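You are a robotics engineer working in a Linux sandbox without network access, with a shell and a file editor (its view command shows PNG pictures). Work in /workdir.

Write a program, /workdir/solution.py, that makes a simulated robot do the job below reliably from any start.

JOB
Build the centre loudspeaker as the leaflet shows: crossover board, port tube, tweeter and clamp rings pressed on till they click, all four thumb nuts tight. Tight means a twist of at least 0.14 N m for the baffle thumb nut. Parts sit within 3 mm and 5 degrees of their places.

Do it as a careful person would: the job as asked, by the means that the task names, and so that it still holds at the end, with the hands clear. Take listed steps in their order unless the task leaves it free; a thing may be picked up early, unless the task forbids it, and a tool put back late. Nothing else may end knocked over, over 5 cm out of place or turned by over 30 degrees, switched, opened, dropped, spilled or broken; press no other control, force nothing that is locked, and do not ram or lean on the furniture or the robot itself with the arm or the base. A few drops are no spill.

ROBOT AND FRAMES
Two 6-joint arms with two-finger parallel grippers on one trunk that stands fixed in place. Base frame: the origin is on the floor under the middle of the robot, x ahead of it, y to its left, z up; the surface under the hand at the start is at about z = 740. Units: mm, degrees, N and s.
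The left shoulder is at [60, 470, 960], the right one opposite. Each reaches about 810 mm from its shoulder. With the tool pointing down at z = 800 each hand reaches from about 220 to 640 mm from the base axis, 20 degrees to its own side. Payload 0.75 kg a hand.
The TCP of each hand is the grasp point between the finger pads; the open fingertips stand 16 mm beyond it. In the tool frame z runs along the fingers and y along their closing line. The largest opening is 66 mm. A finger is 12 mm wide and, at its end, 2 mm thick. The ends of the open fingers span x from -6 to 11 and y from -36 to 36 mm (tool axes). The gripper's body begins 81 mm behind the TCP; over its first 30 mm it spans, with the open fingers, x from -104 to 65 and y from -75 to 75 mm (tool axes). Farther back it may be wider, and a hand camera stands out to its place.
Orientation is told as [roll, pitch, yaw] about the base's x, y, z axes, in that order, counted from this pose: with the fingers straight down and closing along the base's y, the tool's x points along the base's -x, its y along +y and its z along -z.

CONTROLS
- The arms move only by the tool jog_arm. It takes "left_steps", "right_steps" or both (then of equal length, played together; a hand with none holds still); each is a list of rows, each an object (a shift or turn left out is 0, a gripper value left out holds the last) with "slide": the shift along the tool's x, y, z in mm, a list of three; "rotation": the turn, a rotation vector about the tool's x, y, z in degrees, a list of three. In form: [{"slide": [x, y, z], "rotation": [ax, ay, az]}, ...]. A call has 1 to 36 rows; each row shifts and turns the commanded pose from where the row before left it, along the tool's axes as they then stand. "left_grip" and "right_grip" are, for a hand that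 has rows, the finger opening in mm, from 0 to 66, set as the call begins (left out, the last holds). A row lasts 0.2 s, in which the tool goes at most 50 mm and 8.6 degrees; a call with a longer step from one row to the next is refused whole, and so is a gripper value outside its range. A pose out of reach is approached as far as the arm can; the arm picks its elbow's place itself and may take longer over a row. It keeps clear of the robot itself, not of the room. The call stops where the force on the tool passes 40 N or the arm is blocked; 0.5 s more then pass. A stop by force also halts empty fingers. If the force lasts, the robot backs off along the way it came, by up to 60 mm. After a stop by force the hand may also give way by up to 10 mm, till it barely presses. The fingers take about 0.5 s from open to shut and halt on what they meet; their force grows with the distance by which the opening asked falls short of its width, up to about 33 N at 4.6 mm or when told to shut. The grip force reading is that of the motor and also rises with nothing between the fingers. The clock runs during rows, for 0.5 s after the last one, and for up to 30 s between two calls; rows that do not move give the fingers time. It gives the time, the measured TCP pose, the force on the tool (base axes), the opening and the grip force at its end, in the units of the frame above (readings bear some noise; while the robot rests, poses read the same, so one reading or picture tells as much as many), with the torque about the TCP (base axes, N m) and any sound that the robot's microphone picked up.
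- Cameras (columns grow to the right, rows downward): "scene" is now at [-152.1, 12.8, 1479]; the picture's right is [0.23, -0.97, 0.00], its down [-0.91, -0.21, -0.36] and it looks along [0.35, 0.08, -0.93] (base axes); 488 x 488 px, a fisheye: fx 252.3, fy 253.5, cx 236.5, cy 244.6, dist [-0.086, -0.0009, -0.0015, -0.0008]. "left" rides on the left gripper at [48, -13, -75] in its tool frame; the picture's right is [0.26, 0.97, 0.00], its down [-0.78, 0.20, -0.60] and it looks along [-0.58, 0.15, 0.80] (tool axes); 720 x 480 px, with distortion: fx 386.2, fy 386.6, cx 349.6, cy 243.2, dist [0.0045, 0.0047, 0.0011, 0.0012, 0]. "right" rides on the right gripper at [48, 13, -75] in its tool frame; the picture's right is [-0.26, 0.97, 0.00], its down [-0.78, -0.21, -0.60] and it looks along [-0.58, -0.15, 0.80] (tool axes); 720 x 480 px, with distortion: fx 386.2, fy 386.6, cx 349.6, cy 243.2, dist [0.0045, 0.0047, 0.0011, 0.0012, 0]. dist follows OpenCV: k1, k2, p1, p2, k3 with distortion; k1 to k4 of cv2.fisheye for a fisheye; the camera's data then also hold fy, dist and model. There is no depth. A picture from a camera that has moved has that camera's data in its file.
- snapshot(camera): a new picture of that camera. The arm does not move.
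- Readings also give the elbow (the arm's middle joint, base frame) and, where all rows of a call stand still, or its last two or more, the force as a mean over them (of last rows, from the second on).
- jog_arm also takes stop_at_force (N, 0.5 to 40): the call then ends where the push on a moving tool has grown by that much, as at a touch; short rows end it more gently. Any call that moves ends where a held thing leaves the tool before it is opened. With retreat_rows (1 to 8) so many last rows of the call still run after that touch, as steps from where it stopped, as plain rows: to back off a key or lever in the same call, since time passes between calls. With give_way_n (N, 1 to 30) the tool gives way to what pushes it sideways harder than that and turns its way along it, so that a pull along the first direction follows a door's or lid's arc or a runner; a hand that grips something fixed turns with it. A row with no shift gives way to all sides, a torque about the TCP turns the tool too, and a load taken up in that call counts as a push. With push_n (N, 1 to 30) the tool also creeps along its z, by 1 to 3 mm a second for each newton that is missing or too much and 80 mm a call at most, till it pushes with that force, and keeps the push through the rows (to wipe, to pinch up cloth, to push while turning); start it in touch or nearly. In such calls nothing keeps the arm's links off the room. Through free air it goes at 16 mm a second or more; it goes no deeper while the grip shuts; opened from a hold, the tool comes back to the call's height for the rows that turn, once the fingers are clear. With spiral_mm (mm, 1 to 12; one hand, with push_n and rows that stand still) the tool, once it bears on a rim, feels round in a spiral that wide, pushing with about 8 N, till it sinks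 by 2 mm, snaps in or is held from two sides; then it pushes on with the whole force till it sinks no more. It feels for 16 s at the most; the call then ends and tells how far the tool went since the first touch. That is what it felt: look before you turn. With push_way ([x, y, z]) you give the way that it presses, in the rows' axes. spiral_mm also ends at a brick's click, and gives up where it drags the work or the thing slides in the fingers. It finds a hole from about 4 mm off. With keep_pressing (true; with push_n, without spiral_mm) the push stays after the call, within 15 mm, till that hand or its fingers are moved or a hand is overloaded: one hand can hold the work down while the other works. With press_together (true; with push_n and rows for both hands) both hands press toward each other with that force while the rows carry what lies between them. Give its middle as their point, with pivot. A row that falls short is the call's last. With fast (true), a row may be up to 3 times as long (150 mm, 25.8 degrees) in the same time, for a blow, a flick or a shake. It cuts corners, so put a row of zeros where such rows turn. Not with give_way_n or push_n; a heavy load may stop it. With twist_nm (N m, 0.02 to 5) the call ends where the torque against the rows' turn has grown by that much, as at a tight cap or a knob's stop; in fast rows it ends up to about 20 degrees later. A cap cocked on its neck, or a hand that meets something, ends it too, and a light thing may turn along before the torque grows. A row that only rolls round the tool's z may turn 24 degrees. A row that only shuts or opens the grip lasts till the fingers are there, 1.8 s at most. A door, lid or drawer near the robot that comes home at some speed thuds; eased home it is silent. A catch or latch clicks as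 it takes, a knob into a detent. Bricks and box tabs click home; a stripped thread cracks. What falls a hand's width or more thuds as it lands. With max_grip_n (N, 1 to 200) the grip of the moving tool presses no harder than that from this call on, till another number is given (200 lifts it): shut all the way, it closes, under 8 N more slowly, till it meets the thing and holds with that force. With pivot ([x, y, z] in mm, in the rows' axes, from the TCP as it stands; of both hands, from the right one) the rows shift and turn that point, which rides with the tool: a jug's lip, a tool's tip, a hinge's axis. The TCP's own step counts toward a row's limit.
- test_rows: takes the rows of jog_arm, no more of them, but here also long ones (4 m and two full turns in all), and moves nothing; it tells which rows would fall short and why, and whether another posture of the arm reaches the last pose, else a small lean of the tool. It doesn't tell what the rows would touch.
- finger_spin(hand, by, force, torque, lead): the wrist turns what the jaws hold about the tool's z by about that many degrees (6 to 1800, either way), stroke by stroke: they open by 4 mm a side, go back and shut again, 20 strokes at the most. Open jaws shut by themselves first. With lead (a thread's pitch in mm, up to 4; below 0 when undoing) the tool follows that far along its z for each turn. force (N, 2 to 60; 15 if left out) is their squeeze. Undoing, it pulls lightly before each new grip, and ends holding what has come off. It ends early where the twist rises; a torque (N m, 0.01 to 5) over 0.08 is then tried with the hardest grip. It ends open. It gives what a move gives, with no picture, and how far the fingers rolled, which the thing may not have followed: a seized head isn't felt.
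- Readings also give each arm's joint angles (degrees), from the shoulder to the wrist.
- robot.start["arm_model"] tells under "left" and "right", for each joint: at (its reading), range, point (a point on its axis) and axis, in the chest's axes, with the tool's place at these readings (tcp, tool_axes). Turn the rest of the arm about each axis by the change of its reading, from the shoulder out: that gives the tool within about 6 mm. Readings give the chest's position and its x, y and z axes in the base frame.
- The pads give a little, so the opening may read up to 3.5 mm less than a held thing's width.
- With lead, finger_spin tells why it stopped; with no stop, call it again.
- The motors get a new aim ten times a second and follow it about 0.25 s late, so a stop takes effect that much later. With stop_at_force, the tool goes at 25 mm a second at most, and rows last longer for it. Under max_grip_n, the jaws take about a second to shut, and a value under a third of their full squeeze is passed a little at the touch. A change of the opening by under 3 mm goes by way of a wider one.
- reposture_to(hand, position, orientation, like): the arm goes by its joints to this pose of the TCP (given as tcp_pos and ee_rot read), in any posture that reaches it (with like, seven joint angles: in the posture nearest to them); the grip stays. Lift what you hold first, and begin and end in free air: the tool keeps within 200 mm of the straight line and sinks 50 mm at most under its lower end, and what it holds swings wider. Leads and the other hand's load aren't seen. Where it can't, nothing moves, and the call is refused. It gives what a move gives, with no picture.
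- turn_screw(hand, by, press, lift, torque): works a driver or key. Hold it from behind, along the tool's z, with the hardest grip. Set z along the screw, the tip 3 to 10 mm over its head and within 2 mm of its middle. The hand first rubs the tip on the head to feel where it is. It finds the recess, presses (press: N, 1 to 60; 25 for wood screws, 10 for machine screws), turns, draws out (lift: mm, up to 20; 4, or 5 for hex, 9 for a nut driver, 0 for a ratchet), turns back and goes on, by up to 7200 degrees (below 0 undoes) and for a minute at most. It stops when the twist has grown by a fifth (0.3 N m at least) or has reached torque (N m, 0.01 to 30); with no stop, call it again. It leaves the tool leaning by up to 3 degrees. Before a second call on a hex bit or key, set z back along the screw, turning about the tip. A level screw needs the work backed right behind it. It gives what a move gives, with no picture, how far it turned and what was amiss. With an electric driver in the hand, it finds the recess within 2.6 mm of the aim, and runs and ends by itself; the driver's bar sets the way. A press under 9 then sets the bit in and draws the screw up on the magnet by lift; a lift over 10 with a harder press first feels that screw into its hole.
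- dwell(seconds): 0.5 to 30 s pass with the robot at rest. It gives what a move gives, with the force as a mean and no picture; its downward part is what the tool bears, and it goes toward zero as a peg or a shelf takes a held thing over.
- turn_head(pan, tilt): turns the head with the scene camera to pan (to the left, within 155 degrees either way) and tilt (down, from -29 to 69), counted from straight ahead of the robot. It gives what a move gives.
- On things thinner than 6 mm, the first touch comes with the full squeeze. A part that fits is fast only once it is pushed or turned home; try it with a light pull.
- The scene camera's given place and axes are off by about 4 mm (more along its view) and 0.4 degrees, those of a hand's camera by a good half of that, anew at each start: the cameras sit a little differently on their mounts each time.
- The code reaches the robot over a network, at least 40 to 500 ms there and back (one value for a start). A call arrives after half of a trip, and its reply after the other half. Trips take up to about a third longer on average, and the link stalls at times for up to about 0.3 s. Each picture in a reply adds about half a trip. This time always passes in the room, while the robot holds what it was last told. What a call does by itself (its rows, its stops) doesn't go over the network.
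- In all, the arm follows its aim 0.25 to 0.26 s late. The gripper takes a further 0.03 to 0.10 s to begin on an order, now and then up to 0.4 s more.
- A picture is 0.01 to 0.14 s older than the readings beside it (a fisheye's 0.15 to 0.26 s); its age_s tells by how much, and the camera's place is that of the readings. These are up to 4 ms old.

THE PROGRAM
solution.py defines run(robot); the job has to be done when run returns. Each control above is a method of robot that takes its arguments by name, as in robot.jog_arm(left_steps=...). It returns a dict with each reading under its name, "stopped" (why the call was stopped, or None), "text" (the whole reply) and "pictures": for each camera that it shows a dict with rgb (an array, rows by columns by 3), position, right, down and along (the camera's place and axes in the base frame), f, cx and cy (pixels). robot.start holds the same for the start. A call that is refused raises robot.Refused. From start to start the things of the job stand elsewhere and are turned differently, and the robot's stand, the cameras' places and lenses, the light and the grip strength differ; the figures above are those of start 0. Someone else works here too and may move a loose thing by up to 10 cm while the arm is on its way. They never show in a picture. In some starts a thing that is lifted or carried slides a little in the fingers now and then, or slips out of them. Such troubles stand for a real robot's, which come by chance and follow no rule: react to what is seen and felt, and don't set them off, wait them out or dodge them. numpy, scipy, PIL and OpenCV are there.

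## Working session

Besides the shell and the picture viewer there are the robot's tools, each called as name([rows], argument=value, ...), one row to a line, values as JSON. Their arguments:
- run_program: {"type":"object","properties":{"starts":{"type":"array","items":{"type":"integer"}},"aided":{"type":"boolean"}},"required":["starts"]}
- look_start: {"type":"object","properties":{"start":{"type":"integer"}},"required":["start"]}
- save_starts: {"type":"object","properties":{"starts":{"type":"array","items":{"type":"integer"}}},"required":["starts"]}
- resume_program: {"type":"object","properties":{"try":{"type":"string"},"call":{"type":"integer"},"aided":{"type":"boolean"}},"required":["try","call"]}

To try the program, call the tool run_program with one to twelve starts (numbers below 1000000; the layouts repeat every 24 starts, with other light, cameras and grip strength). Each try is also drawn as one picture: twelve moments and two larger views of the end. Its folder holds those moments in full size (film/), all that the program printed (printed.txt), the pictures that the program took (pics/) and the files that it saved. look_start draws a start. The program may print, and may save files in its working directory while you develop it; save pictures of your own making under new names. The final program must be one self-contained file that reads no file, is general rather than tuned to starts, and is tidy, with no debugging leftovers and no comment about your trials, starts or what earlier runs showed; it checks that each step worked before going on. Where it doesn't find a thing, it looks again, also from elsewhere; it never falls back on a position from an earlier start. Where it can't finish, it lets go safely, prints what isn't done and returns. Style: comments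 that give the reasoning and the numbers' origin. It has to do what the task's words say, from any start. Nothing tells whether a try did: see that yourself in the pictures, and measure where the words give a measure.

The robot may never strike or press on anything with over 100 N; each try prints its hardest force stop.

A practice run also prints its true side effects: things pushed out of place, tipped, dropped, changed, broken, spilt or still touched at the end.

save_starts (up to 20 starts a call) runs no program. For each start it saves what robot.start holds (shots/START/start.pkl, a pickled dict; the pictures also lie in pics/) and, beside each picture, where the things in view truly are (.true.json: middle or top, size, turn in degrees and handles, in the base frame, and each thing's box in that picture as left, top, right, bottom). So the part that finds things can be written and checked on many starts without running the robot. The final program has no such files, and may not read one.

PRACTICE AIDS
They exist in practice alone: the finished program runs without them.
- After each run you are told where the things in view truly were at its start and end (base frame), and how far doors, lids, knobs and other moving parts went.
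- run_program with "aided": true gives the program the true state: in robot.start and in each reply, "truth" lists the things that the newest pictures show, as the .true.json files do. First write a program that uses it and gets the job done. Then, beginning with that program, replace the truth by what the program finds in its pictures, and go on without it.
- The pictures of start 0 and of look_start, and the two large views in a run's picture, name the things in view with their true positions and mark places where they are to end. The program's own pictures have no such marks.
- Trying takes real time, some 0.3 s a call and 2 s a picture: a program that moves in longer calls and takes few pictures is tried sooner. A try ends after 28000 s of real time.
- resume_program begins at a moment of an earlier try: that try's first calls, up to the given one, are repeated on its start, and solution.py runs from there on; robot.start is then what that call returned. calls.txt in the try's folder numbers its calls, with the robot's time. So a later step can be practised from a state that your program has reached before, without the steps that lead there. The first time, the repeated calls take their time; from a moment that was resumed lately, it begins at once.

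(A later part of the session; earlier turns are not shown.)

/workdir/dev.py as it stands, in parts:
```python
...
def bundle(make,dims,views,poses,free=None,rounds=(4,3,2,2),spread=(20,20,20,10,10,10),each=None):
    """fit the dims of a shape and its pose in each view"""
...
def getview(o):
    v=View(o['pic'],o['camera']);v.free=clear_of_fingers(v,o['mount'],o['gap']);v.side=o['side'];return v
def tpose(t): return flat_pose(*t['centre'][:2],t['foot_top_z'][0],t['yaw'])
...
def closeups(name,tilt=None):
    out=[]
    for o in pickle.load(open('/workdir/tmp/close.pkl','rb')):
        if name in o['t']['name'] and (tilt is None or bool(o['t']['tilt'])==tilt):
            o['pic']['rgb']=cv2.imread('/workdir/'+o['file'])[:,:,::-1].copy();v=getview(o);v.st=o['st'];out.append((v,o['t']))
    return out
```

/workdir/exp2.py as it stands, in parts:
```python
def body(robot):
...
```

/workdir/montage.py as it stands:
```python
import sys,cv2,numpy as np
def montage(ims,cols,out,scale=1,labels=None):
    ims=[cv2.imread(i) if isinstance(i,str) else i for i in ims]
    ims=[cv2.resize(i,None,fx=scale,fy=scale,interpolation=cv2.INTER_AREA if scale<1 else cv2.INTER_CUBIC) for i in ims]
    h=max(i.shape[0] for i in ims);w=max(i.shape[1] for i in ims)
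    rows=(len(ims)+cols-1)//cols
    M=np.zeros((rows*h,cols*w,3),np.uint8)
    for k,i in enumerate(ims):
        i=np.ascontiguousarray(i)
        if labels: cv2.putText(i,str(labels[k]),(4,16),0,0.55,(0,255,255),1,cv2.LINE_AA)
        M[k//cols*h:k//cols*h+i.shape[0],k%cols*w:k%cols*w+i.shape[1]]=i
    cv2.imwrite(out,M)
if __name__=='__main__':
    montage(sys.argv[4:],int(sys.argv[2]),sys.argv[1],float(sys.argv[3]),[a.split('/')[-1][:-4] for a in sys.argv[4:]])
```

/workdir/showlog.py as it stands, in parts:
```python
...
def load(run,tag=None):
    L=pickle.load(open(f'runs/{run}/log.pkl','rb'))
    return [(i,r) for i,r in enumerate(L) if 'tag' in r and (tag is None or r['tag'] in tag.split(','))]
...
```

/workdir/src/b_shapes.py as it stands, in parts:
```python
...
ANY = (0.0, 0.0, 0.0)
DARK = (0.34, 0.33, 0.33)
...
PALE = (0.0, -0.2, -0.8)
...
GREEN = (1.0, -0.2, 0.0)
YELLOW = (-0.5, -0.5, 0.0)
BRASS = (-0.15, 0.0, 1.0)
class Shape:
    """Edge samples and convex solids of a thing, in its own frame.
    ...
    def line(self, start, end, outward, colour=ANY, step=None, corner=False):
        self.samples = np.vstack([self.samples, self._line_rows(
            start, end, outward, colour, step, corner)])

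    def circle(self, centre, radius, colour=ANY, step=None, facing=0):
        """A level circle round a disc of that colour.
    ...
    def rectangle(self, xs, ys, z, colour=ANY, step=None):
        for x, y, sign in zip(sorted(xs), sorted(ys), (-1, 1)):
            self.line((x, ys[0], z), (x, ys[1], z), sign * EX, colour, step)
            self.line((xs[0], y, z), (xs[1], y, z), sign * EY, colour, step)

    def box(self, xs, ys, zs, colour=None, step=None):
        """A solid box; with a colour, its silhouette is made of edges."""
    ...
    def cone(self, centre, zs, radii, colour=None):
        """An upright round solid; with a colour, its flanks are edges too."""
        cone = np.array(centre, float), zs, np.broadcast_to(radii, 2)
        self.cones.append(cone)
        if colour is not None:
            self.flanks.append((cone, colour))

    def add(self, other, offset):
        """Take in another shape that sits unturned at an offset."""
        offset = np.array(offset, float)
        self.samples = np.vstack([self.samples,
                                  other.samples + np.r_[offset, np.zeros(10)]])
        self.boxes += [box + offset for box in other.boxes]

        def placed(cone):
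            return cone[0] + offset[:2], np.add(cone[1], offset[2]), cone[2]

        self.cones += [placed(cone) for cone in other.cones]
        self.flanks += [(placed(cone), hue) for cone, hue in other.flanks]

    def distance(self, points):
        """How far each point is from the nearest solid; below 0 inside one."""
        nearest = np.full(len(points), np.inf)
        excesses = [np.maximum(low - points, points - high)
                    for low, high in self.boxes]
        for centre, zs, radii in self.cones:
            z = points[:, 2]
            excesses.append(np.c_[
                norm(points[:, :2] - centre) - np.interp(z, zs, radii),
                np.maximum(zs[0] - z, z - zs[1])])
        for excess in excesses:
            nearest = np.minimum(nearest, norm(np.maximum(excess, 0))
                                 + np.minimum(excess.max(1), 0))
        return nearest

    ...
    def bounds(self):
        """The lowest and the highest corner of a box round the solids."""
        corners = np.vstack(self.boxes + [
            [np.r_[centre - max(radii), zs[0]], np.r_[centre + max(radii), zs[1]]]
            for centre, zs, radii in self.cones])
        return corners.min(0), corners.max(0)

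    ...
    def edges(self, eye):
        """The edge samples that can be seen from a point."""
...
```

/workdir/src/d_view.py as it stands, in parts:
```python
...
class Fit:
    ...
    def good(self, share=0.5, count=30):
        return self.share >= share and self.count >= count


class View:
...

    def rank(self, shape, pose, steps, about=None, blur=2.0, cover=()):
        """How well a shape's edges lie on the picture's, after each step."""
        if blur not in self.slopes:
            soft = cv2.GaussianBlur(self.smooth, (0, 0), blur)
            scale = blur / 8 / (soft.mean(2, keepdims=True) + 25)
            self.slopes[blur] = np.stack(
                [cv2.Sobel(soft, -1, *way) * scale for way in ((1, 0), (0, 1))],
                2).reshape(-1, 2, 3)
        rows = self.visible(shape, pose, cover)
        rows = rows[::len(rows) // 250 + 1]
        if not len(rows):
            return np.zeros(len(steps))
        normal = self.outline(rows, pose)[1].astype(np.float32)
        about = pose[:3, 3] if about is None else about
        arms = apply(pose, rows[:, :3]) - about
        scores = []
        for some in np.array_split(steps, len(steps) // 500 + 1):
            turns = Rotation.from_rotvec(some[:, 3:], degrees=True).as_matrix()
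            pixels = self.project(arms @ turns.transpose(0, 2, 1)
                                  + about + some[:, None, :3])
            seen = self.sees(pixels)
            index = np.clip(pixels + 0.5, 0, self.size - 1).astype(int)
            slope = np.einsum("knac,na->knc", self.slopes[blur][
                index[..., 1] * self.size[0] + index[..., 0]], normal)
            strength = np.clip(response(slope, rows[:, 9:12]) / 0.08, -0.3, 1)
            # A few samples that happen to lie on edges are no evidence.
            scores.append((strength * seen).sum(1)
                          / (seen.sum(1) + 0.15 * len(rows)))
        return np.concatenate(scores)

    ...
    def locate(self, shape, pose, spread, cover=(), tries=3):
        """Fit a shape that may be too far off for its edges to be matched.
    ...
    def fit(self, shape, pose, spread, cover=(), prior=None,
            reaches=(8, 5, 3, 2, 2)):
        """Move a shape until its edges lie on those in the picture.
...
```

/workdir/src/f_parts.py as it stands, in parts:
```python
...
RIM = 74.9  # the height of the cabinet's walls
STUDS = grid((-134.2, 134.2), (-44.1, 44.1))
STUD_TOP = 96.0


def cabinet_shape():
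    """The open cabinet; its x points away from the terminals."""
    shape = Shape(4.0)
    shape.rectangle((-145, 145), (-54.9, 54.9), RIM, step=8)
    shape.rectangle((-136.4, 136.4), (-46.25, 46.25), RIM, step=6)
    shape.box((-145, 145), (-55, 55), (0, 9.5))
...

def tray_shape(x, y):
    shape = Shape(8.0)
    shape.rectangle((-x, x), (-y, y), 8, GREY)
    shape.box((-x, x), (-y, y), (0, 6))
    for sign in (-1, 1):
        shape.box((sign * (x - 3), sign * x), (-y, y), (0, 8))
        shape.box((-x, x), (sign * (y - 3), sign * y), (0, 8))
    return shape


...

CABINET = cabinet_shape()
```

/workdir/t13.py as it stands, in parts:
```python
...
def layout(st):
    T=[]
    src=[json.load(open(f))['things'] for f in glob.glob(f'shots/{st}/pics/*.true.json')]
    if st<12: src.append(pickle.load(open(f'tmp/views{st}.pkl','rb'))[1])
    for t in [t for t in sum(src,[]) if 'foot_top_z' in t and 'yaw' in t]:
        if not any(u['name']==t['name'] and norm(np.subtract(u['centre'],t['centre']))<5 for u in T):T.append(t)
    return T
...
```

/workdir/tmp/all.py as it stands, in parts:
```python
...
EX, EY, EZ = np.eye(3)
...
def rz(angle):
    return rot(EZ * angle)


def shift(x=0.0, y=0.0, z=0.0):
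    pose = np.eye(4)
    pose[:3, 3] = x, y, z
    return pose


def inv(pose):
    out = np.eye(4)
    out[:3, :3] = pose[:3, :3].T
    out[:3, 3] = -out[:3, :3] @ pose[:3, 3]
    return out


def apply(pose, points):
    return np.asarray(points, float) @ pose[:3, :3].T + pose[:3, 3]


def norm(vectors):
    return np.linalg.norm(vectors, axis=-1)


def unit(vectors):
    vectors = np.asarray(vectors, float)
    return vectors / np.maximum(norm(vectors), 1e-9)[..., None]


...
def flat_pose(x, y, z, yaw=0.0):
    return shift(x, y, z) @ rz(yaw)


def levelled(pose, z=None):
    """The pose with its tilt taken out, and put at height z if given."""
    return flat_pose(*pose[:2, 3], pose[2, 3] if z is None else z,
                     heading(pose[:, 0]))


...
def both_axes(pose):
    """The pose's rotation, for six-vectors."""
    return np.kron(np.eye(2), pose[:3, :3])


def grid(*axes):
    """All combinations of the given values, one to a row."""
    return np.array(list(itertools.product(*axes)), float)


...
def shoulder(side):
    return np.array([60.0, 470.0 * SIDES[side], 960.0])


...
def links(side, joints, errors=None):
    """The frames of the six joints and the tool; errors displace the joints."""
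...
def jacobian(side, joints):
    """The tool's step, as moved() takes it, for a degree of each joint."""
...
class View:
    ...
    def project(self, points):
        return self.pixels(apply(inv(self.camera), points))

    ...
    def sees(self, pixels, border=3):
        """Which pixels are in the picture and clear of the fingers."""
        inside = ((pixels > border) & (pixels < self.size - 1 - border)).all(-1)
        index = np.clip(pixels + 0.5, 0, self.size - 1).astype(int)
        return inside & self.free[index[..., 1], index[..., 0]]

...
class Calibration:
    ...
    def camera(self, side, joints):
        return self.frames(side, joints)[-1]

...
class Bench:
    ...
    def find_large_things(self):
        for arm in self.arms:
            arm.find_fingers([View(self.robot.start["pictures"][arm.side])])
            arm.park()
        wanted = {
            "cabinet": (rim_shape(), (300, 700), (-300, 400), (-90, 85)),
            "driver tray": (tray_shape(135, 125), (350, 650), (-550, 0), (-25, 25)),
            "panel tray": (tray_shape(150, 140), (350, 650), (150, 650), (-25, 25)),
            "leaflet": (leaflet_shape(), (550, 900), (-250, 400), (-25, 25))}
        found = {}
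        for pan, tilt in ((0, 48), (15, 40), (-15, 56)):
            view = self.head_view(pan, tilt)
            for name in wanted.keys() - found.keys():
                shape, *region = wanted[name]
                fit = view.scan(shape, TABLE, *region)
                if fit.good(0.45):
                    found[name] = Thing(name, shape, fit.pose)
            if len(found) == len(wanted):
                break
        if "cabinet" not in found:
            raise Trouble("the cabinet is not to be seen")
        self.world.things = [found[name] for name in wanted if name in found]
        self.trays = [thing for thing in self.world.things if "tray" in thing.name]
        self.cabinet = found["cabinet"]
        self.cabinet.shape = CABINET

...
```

View /workdir/tmp/m.png

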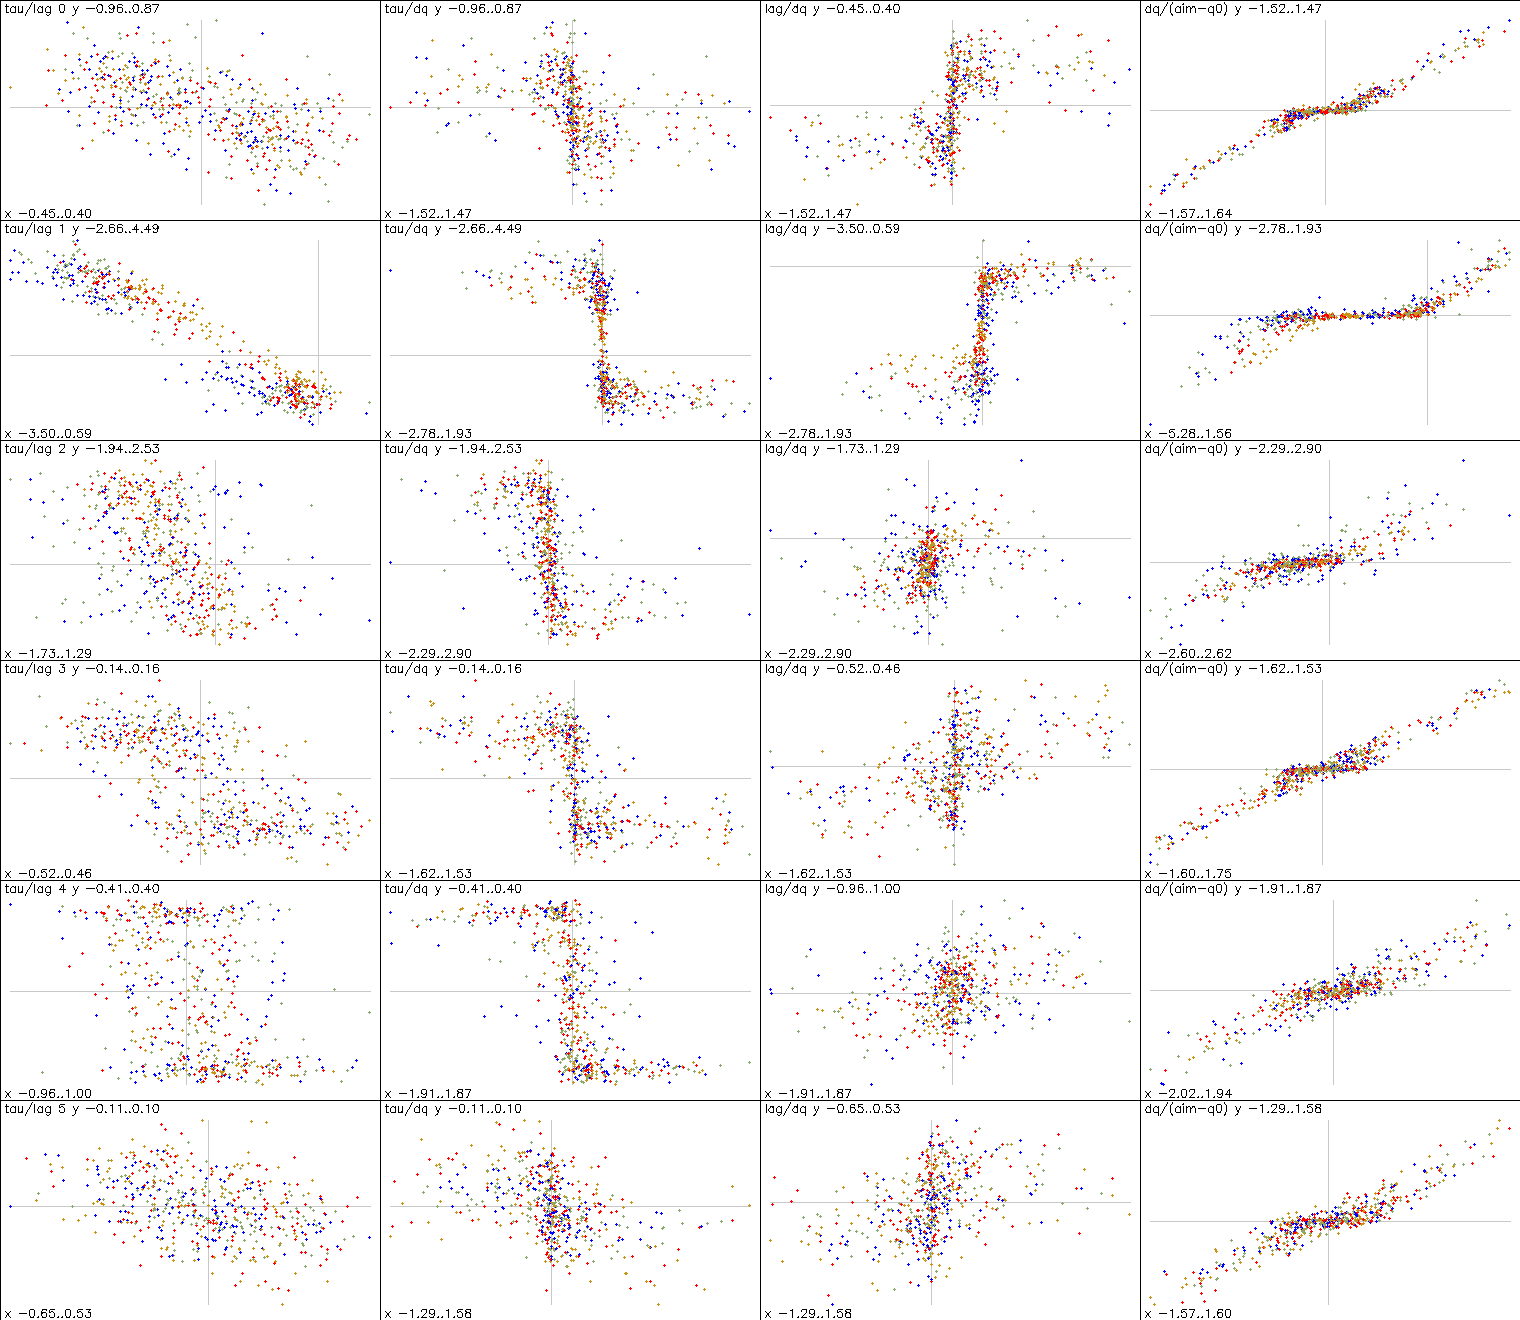

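```bash
cd /workdir && cat > t20.py <<'E'
from dev import *
from scipy.optimize import minimize
X=np.load('tmp/fine.npy');B=[X[(X[:,0]==s)&(X[:,1]==k)] for s in (0,1,4) for k in range(4)]
def run(p,j,BB,out=False):
    lo,hi,g,back,creep=p;E=[]
    for b in BB:
        off=0
        for r in b:
            lag,dq=r[2+j],r[14+j];u=lag+dq+off;pred=u-np.clip(u,lo,hi)+creep*(np.clip(u,lo,hi)-(lo+hi)/2);e=dq-pred;E.append(e);off=(off+g*e)*back
    return np.array(E) if out else np.sqrt(np.mean(np.square(E)))
EE=[]
for j in range(6):
    Ej=[None]*12
    for ks in ([0,1,2,3],) if j not in(1,2) else ([0],[1],[2],[3]):
        BB=[b for b in B if b[0,1] in ks];r=minimize(run,[(-.2,-2.5,-.7,-.2,-.1,-.1)[j],(.2,-.2,-.2,.2,.1,.1)[j],.5,.9,0.1],args=(j,BB),method='Nelder-Mead');q=BB[0][0,26:32]
        e=run(r.x,j,BB,1).reshape(-1,3);print(j,ks,r.x,'rms %.3f'%r.fun,e.std(0),'out %.0f'%norm(links('left',q)[4][:2,3]-shoulder('left')[:2]))
        for i,b in enumerate(B):
            if b[0,1] in ks:Ej[i]=run(r.x,j,[b],1)
    EE.append(np.concatenate(Ej))
EE=np.array(EE).T;XX=np.vstack(B)
C=np.array([both_axes(rz(r[26]))@jacobian('left',r[26:32])@e for r,e in zip(XX,EE)]);small=np.arange(len(C))%3>0
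print('small',C[small].std(0),'down small',C[small&(XX[:,15]>.05)].std(0),'rest small',C[small&(abs(XX[:,15])<.05)].std(0),'big',C[~small].std(0),'zero',C[14::15].std(0))
E
python3 t20.py; cat > t21.py <<'E'
from dev import *
ims=[]
for st in (1,5,9):
    V,T=pickle.load(open(f'tmp/views{st}.pkl','rb'))
    t=[t for t in T if 'driver tray' in t['name']][0];P=flat_pose(*t['centre'][:2],751,t['yaw']+90)
    g=apply(P,np.dstack([*np.meshgrid(np.arange(150,-150,-.6),np.arange(150,-150,-.6),indexing='ij'),np.zeros((500,500))]))
    best=np.zeros((500,500));img=np.zeros((500,500,3),np.uint8)
    for o in V:
        v=getview(o);px=v.project(g);d=v.camera[:3,3]-g;w=v.sees(px)*unit(d)[...,2]**3/norm(d)*(apply(inv(v.camera),g)[...,2]>50)
        m=w>best;best[m]=w[m];img[m]=cv2.remap(v.rgb[:,:,::-1],px.astype(np.float32),None,1)[m]
    for k in range(-100,101,50):
        p=int((150-k)/.6);cv2.putText(img,str(k),(p,12),0,.4,(0,255,255));cv2.putText(img,str(k),(0,p),0,.4,(0,255,255));img[p,::6]=(0,255,255);img[::6,p]=(0,255,255)
    ims.append(img)
montage(ims,3,'tmp/m.png')
E
rm tmp/m.png; python3 t21.py
```

```text
0 [0, 1, 2, 3] [-0.21  0.21  0.35  0.88  0.13] rms 0.068 [0.07 0.07 0.07] out 576
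1 [0] [-3.07 -0.15  0.57  0.72  0.05] rms 0.200 [0.28 0.16 0.11] out 576
1 [1] [-2.62 -0.05  0.13  0.95  0.06] rms 0.105 [0.13 0.1  0.08] out 462
1 [2] [-2.26  0.07  0.14  0.53  0.09] rms 0.098 [0.11 0.09 0.08] out 381
1 [3] [-3.   -0.13  0.34  0.79  0.07] rms 0.181 [0.24 0.16 0.12] out 567
2 [0] [-0.67 -0.1   0.96  0.58  0.06] rms 0.367 [0.53 0.23 0.25] out 576
2 [1] [-1.12  0.23  0.09  1.03  0.29] rms 0.160 [0.2  0.16 0.1 ] out 462
2 [2] [-0.96  0.32 -0.16  0.91  0.26] rms 0.095 [0.11 0.08 0.09] out 381
2 [3] [-0.91 -0.15  0.69  0.72  0.43] rms 0.309 [0.37 0.29 0.23] out 567
3 [0, 1, 2, 3] [-0.31  0.32 -0.02 -0.96  0.42] rms 0.115 [0.12 0.1  0.11] out 576
4 [0, 1, 2, 3] [-0.75  0.84 -7.97 -0.02  0.55] rms 0.204 [0.25 0.19 0.17] out 576
5 [0, 1, 2, 3] [-0.4   0.38  0.05  0.91  0.44] rms 0.137 [0.16 0.13 0.12] out 576
small [0.58 0.46 1.04 0.11 0.18 0.11] down small [0.61 0.46 0.99 0.1  0.18 0.11] rest small [0.52 0.43 0.73 0.1  0.14 0.11] big [0.88 0.59 1.39 0.12 0.24 0.14] zero [0.41 0.24 0.53 0.07 0.13 0.09]
```

View /workdir/tmp/m.png

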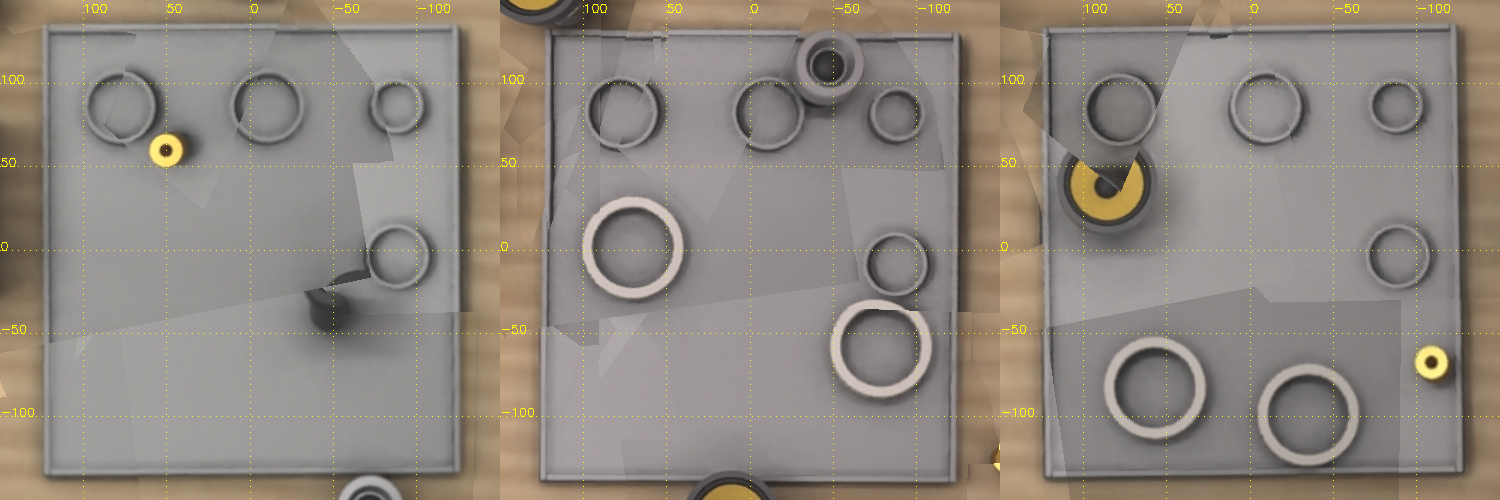

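```bash
cd /workdir && python3 - <<'E'
import re
p='src/b_shapes.py';s=open(p).read()
a=s.index('    def add(self, other, offset):');b=s.index('    def distance(self, points):')
s=s[:a]+'''    def drum(self, zs, radii, colour=ANY, centre=(0, 0)):
        """A round solid whose whole silhouette is made of edges."""
        self.cone(centre, zs, radii, colour)
        for z, radius, facing in zip(zs, np.broadcast_to(radii, 2), (-1, 1)):
            self.circle((*centre, z), radius, colour, facing=facing)

'''+s[b:]
open(p,'w').write(s)
p='src/d_view.py';s=open(p).read()
s=s.replace("def rank(self, shape, pose, steps, about=None, blur=2.0, cover=()):","def rank(self, shape, pose, steps, about=None, blur=2.0, cover=(), most=250):").replace("len(rows) // 250 + 1","len(rows) // most + 1")
open(p,'w').write(s)
p='src/f_parts.py';s=open(p).read()
s=s.replace('''def tray_shape(x, y):
    shape = Shape(8.0)
''','''def tray_shape(x, y, nests=()):
    shape = Shape(8.0)
    for *centre, radius in nests:
        shape.cone(centre, (TRAY_FLOOR, 13), radius)
''').replace("shape.box((-x, x), (-y, y), (0, 6))","shape.box((-x, x), (-y, y), (0, TRAY_FLOOR))")
s=s.replace('''STUD_TOP = 96.0
''','''STUD_TOP = 96.0
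FRONT = RIM + 9.0  # the height of the baffle's face
# The baffle's openings along its middle: x and radius.
PORT_HOLE, TWEETER_HOLE = (-98.0, 13.15), (20.0, 16.15)
WOOFER_HOLES = (-40.0, 23.6), (80.0, 23.6)
TRAY_FLOOR = 6.0
NESTS = (85, 78, 22), (85, -10, 22), (85, -88, 16.5), (-5, -88, 19.5)
''')
s=s[:s.index('CABINET = cabinet_shape()')]+'''def baffle_shape(top):
    """A plate with the baffle's holes: the baffle, or the cabinet under it."""
    shape = Shape(2.0)
    shape.box((-145, 145), (-55, 55), (0, top), DARK, 6)
    for x, radius in (PORT_HOLE, TWEETER_HOLE, *WOOFER_HOLES):
        shape.circle((x, 0, top), radius)
    for stud in STUDS:
        if top == FRONT:
            shape.cone(stud, (FRONT + 1, STUD_TOP - 1.5), 2.9, ANY)
            shape.circle((*stud, STUD_TOP), 2.1, facing=1)
        else:
            shape.circle((*stud, top), 3.5)
    return shape


def board_shape():
    shape = Shape(2.0)
    shape.box((-31.1, 31.1), (-26.1, 26.1), (0, 1.4), GREEN, 3)
    for hole in ((25, 20), (25, -20), (-25, -20)):
        shape.circle((*hole, 1.4), 2.4, np.negative(GREEN))
    shape.cone((-4, -4), (1.4, 22), 13.5)  # coil
    shape.circle((-4, -4, 22), 14.05, PALE)
    shape.box((19.2, 27), (-11, 11), (1.4, 8.7))  # resistor
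    shape.rectangle((19.2, 27), (-11, 11), 8.7, PALE)
    shape.box((-16, 8), (15, 24), (1.4, 10.5))  # capacitor
    return shape


def brace_shape():
    """A frame round a window, with its corners cut off by 3 mm."""
    shape = Shape(2.5)
    shape.rectangle((-4, 4), (-42.5, 42.5), 64)
    for sign in (-1, 1):
        shape.box((-4, 4), (sign * 25, sign * 45.5), (3, 61))
        shape.box((-4, 4), (-42.5, 42.5), (32 + sign * 17, 32 + sign * 32))
        for x in (-4, 4):
            shape.line((x, sign * 45.5, 8), (x, sign * 45.5, 61),
                       (np.sign(x), sign, 0), corner=True)
            shape.line((x, sign * 25, 15), (x, sign * 25, 49), -sign * EY)
            shape.line((x, -25, 32 + sign * 17), (x, 25, 32 + sign * 17), -sign * EZ)
    return shape


def pad_shape():
    shape = Shape(3.0)
    shape.box((-19.8, 19.8), (-43.9, 43.9), (0.5, 21.6), DARK)
    return shape


def round_shape(drums, circles=()):
    """A turned part: drums (heights, radii, colour), circles (z, radius, colour)."""
    shape = Shape(min(2.0, np.max(drums[-1][1]) / 8))
    for drum in drums:
        shape.drum(*drum)
    for z, radius, colour in circles:
        shape.circle((0, 0, z), radius, colour)
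    return shape


def hollow_shape(drums, circles, depth):
    """A turned part whose top lets one see that far into it."""
    shape = round_shape(drums, circles)
    centre, (low, high), radii = shape.cones.pop()
    shape.cone(centre, (low, high - depth), radii)
    return shape


class Kind:
    """A sort of part: how it looks, how it is taken and where it belongs.

    paint    bounds on brightness, green over red and blue over red, each as a
             multiple of the bench's wood, that hold at the points of face
    grip     where the fingertips close on it, and width its thickness there
    period   the turn about z after which it looks the same; 0 if it is round
    seats    its places in the cabinet's frame
    entry    how far above its seat it first meets the rim that guides it
    tips     the turns about y by which it can lie tipped over
    """

    def __init__(self, name, shape, grip, width, seats, entry, period=0, body=None,
                 paint=((0, 9),) * 3, face=None, flat_sided=False, tips=()):
        self.name, self.shape, self.body = name, shape, body or shape
        self.grip, self.width = np.array(grip, float), width
        self.seats, self.entry = [shift(*seat) for seat in seats], entry
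        self.period, self.flat_sided, self.tips = period, flat_sided, tips
        self.top = self.body.bounds[1][2]
        self.paint = np.array(paint, float).T
        self.face = np.array([grip] if face is None else face, float)


def round_kind(name, drums, circles, depth=0.0, **rest):
    return Kind(name, hollow_shape(drums, circles, depth), body=round_shape(drums),
                width=2 * drums[-1][1], **rest)


def around(radius, z):
    return [apply(rz(angle), (radius, 0, z)) for angle in range(0, 360, 60)]


CABINET = cabinet_shape()
CLOSED_CABINET = baffle_shape(FRONT)
BOARD = Kind("crossover board", board_shape(), grip=(-4, -4, 12.5), width=27.5,
             seats=[(30, 0, 14.4)], entry=4.5, period=360,
             paint=((0, 1.1), (1.3, 9), (0, 9)), face=grid((-24, 14), (-14, 10), [1.4]))
BRACE = Kind("window brace", brace_shape(), grip=(0, 0, 52), width=8,
             seats=[(-75, 0, 9.5)], entry=65, period=180, flat_sided=True)
PAD = Kind("felt pad", pad_shape(), grip=(0, 0, 11), width=40,
           seats=[(-35, 0, 9.5), (95, 0, 9.5)], entry=65, period=180, flat_sided=True,
           paint=((0.3, 1.25), (1.0, 1.5), (1.3, 9)),
           face=grid((-11, 11), (-32, 0, 32), [22]))
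# The baffle is taken by the web between two openings, near its middle.
BAFFLE = Kind("baffle", baffle_shape(9.0), grip=(-6.25, 0, -3), width=22.5,
              seats=[(0, 0, RIM)], entry=STUD_TOP - RIM, period=360, flat_sided=True)
NUT = round_kind(
    "thumb nut", [((0, 4), 7.0, BRASS), ((4, 14), 10.0, BRASS)],
    [(0, 3.8, DARK), (14, 3.8, DARK)], grip=(0, 0, 6),
    seats=[(*stud, FRONT) for stud in STUDS[[0, 3, 1, 2]]], entry=STUD_TOP - FRONT,
    paint=((0.2, 9), (0, 9), (0, 0.9)), face=around(6, 12), tips=(90, 180))
TWEETER = round_kind(
    "tweeter", [((1, 14), 15.3, DARK), ((14, 24.7), 19.3, ANY)],
    [(24.9, 14.0, ANY), (21, 9.4, DARK)], 5, grip=(0, 0, 16.5),
    seats=[(TWEETER_HOLE[0], 0, FRONT - 14)], entry=14,
    paint=((0, 0.75), (0, 9), (1.15, 9)), face=around(4, 22), tips=(72, 180))
TUBE = round_kind(
    "port tube", [((1.5, 46), 12.5, DARK), ((46, 54), 17.0, DARK)],
    [(54, 11.0, DARK)], grip=(0, 0, 47.5),
    seats=[(PORT_HOLE[0], 0, FRONT - 46)], entry=46,
    paint=((0, 0.75), (0, 9), (1.15, 9)), face=around(10, 50), tips=(85, 180))
WOOFER = round_kind(
    "woofer", [((0, 16), 15.9, ANY), ((16, 34), (15.5, 23), DARK), ((34, 42), 27.0, DARK)],
    [(39.7, 19.5, YELLOW)], 3, grip=(0, 0, 35.5),
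    seats=[(x, 0, FRONT - 34) for x, _ in WOOFER_HOLES], entry=34,
    paint=((0.4, 9), (0, 9), (0, 0.9)), face=around(13, 37), tips=(72, 180))
RING = round_kind(
    "clamp ring", [((0, 12), 29.7, ANY)], [(12, 23.75, DARK)], grip=(0, 0, 4),
    seats=[(x, 0, FRONT) for x, _ in WOOFER_HOLES], entry=8,
    paint=((0.7, 9), (0, 9), (1.1, 9)), face=around(26.5, 12), tips=(90, 180))
KINDS = BOARD, BRACE, PAD, BAFFLE, NUT, TWEETER, TUBE, WOOFER, RING  # the leaflet's order


'''
open(p,'w').write(s)
E
cat > t22.py <<'E'
from dev import *
import inspect
def brace(hx=4,hy=45.5,ty=42.5,wy=25,w0=15,w1=49,h=64):
    shape = Shape(2.51)
    shape.rectangle((-hx, hx), (-ty,ty), h)
    for sign,w in ((-1,w0), (1,w1)):
        shape.box((-hx, hx), (sign * wy, sign * hy), (3, 61))
        shape.box((-hx, hx), (-ty,ty), (w, h/2 + sign * h/2))
        for x in (-hx, hx):
            shape.line((x, sign * hy, 8), (x, sign * hy, 59),(np.sign(x), sign, 0), corner=True)
            shape.line((x, sign * wy, 17), (x, sign * wy, 47), -sign * EY)
            shape.line((x, -23, w), (x, 23, w), -sign * EZ)
    return shape
V=[];P=[];sh=brace()
for v,t in closeups('brace'):
    f=v.locate(sh,tpose(t),(4,4,.5,.1,.1,1));V.append(v);P.append(levelled(f.pose,746))
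d,P=bundle(brace,{k:p.default for k,p in inspect.signature(brace).parameters.items()},V,P,rounds=(8,8,6,5,4,3,2,2),spread=(5,5,.1,.1,.1,2))
# colours
for K,n in ((BOARD,'board'),(PAD,'pad'),(NUT,'nut'),(TWEETER,'tweeter'),(TUBE,'tube'),(WOOFER,'woofer'),(RING,'ring')): K.n=n;K.C=[]
for st in range(12):
    V,T=pickle.load(open(f'tmp/views{st}.pkl','rb'));V=[getview(o) for o in V];W={}
    for v in V:
        c=v.smooth[::8,::8][v.free[::8,::8]];t=np.c_[c.mean(1),c[:,1:]/(c[:,:1]+1)];w=t[(t[:,2]<.75)&(t[:,0]>np.percentile(t[:,0],40))];W.setdefault(v.side,[]).append(np.median(w,0) if len(w) else [np.nan]*3)
    print(st,*[np.r_[np.nanmedian(w,0),np.nanpercentile(np.array(w)[:,0],(5,95))] for w in W.values()])
    for v in V:
        for K in (BOARD,PAD,NUT,TWEETER,TUBE,WOOFER,RING):
            for t in T:
                if K.n not in t['name'] or t['tilt'] or 'foot_top_z' not in t:continue
                d=v.camera[:3,3]-t['centre']
                if norm(d)>450 or unit(d)[2]<.6 or not v.sees(v.project(apply(tpose(t),K.face)),15).all():continue
                f=v.fit(K.shape,tpose(t),(4,4,.5,.1,.1,1))
                if f.good(.6,20):
                    px=v.project(apply(f.pose,K.face)).round().astype(int).clip(0,[719,479]);c=np.median(v.smooth[px[:,1],px[:,0]],0);K.C.append(np.r_[c.mean(),c[1:]/(c[0]+1)]/np.nanmedian(W[v.side],0))
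for K in (BOARD,PAD,NUT,TWEETER,TUBE,WOOFER,RING):print(K.name,len(K.C),np.percentile(K.C,(1,10,50,90,99),axis=0).T.ravel())
E
OMP_NUM_THREADS=1 python3 t22.py
```

```text
hx=3.95(0.01) hy=45.67(0.16) ty=41.95(0.14) wy=26.40(0.10) w0=14.98(0.63) w1=47.94(0.51) h=63.39(0.45) median px 0.15
0 [151.58   0.86   0.68 134.69 160.95] [130.74   0.75   0.55 120.02 142.61]
1 [171.99   0.84   0.65 157.83 183.68] [142.57   0.85   0.66 132.21 151.81]
2 [127.1    0.86   0.66 117.51 135.31] [125.51   0.87   0.68 111.85 141.52]
3 [153.99   0.81   0.61 140.05 167.39] [158.97   0.85   0.66 142.24 165.66]
4 [131.76   0.81   0.6  117.95 142.04] [143.26   0.81   0.6  124.83 153.25]
5 [136.86   0.83   0.64 129.28 143.56] [140.11   0.82   0.65 129.51 150.72]
6 [144.54   0.88   0.69 134.46 157.98] [135.63   0.83   0.64 121.75 151.87]
7 [130.17   0.84   0.65 118.78 142.82] [142.31   0.87   0.68 123.51 152.67]
8 [135.91   0.82   0.61 127.57 144.62] [140.71   0.81   0.61 131.68 148.64]
9 [137.81   0.84   0.66 128.67 150.73] [135.41   0.84   0.65 123.93 146.56]
10 [144.74   0.84   0.65 133.86 153.88] [130.83   0.84   0.65 122.7  145.33]
11 [130.75   0.84   0.63 113.38 138.06] [137.7    0.83   0.63 124.32 149.12]
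crossover board 42 [0.49 0.54 0.6  0.7  0.85 1.13 1.4  1.74 1.93 1.99 1.03 1.47 1.67 1.77 1.81]
felt pad 77 [0.77 0.81 0.87 0.96 0.98 1.13 1.16 1.16 1.17 1.17 1.45 1.52 1.54 1.55 1.56]
thumb nut 216 [0.5  0.6  0.8  1.3  1.48 0.88 0.89 0.91 0.98 1.12 0.55 0.57 0.61 0.66 0.81]
tweeter 34 [0.35 0.37 0.41 0.48 0.5  1.11 1.13 1.14 1.16 1.16 1.4  1.47 1.49 1.51 1.52]
port tube 42 [0.27 0.31 0.36 0.39 0.44 1.08 1.1  1.14 1.16 1.17 1.32 1.36 1.47 1.51 1.53]
woofer 93 [0.83 0.89 0.98 1.08 1.13 0.96 0.97 0.98 0.98 0.98 0.56 0.57 0.59 0.61 0.64]
clamp ring 71 [1.21 1.3  1.46 1.56 1.62 1.11 1.13 1.14 1.14 1.18 1.34 1.38 1.4  1.41 1.46]
```

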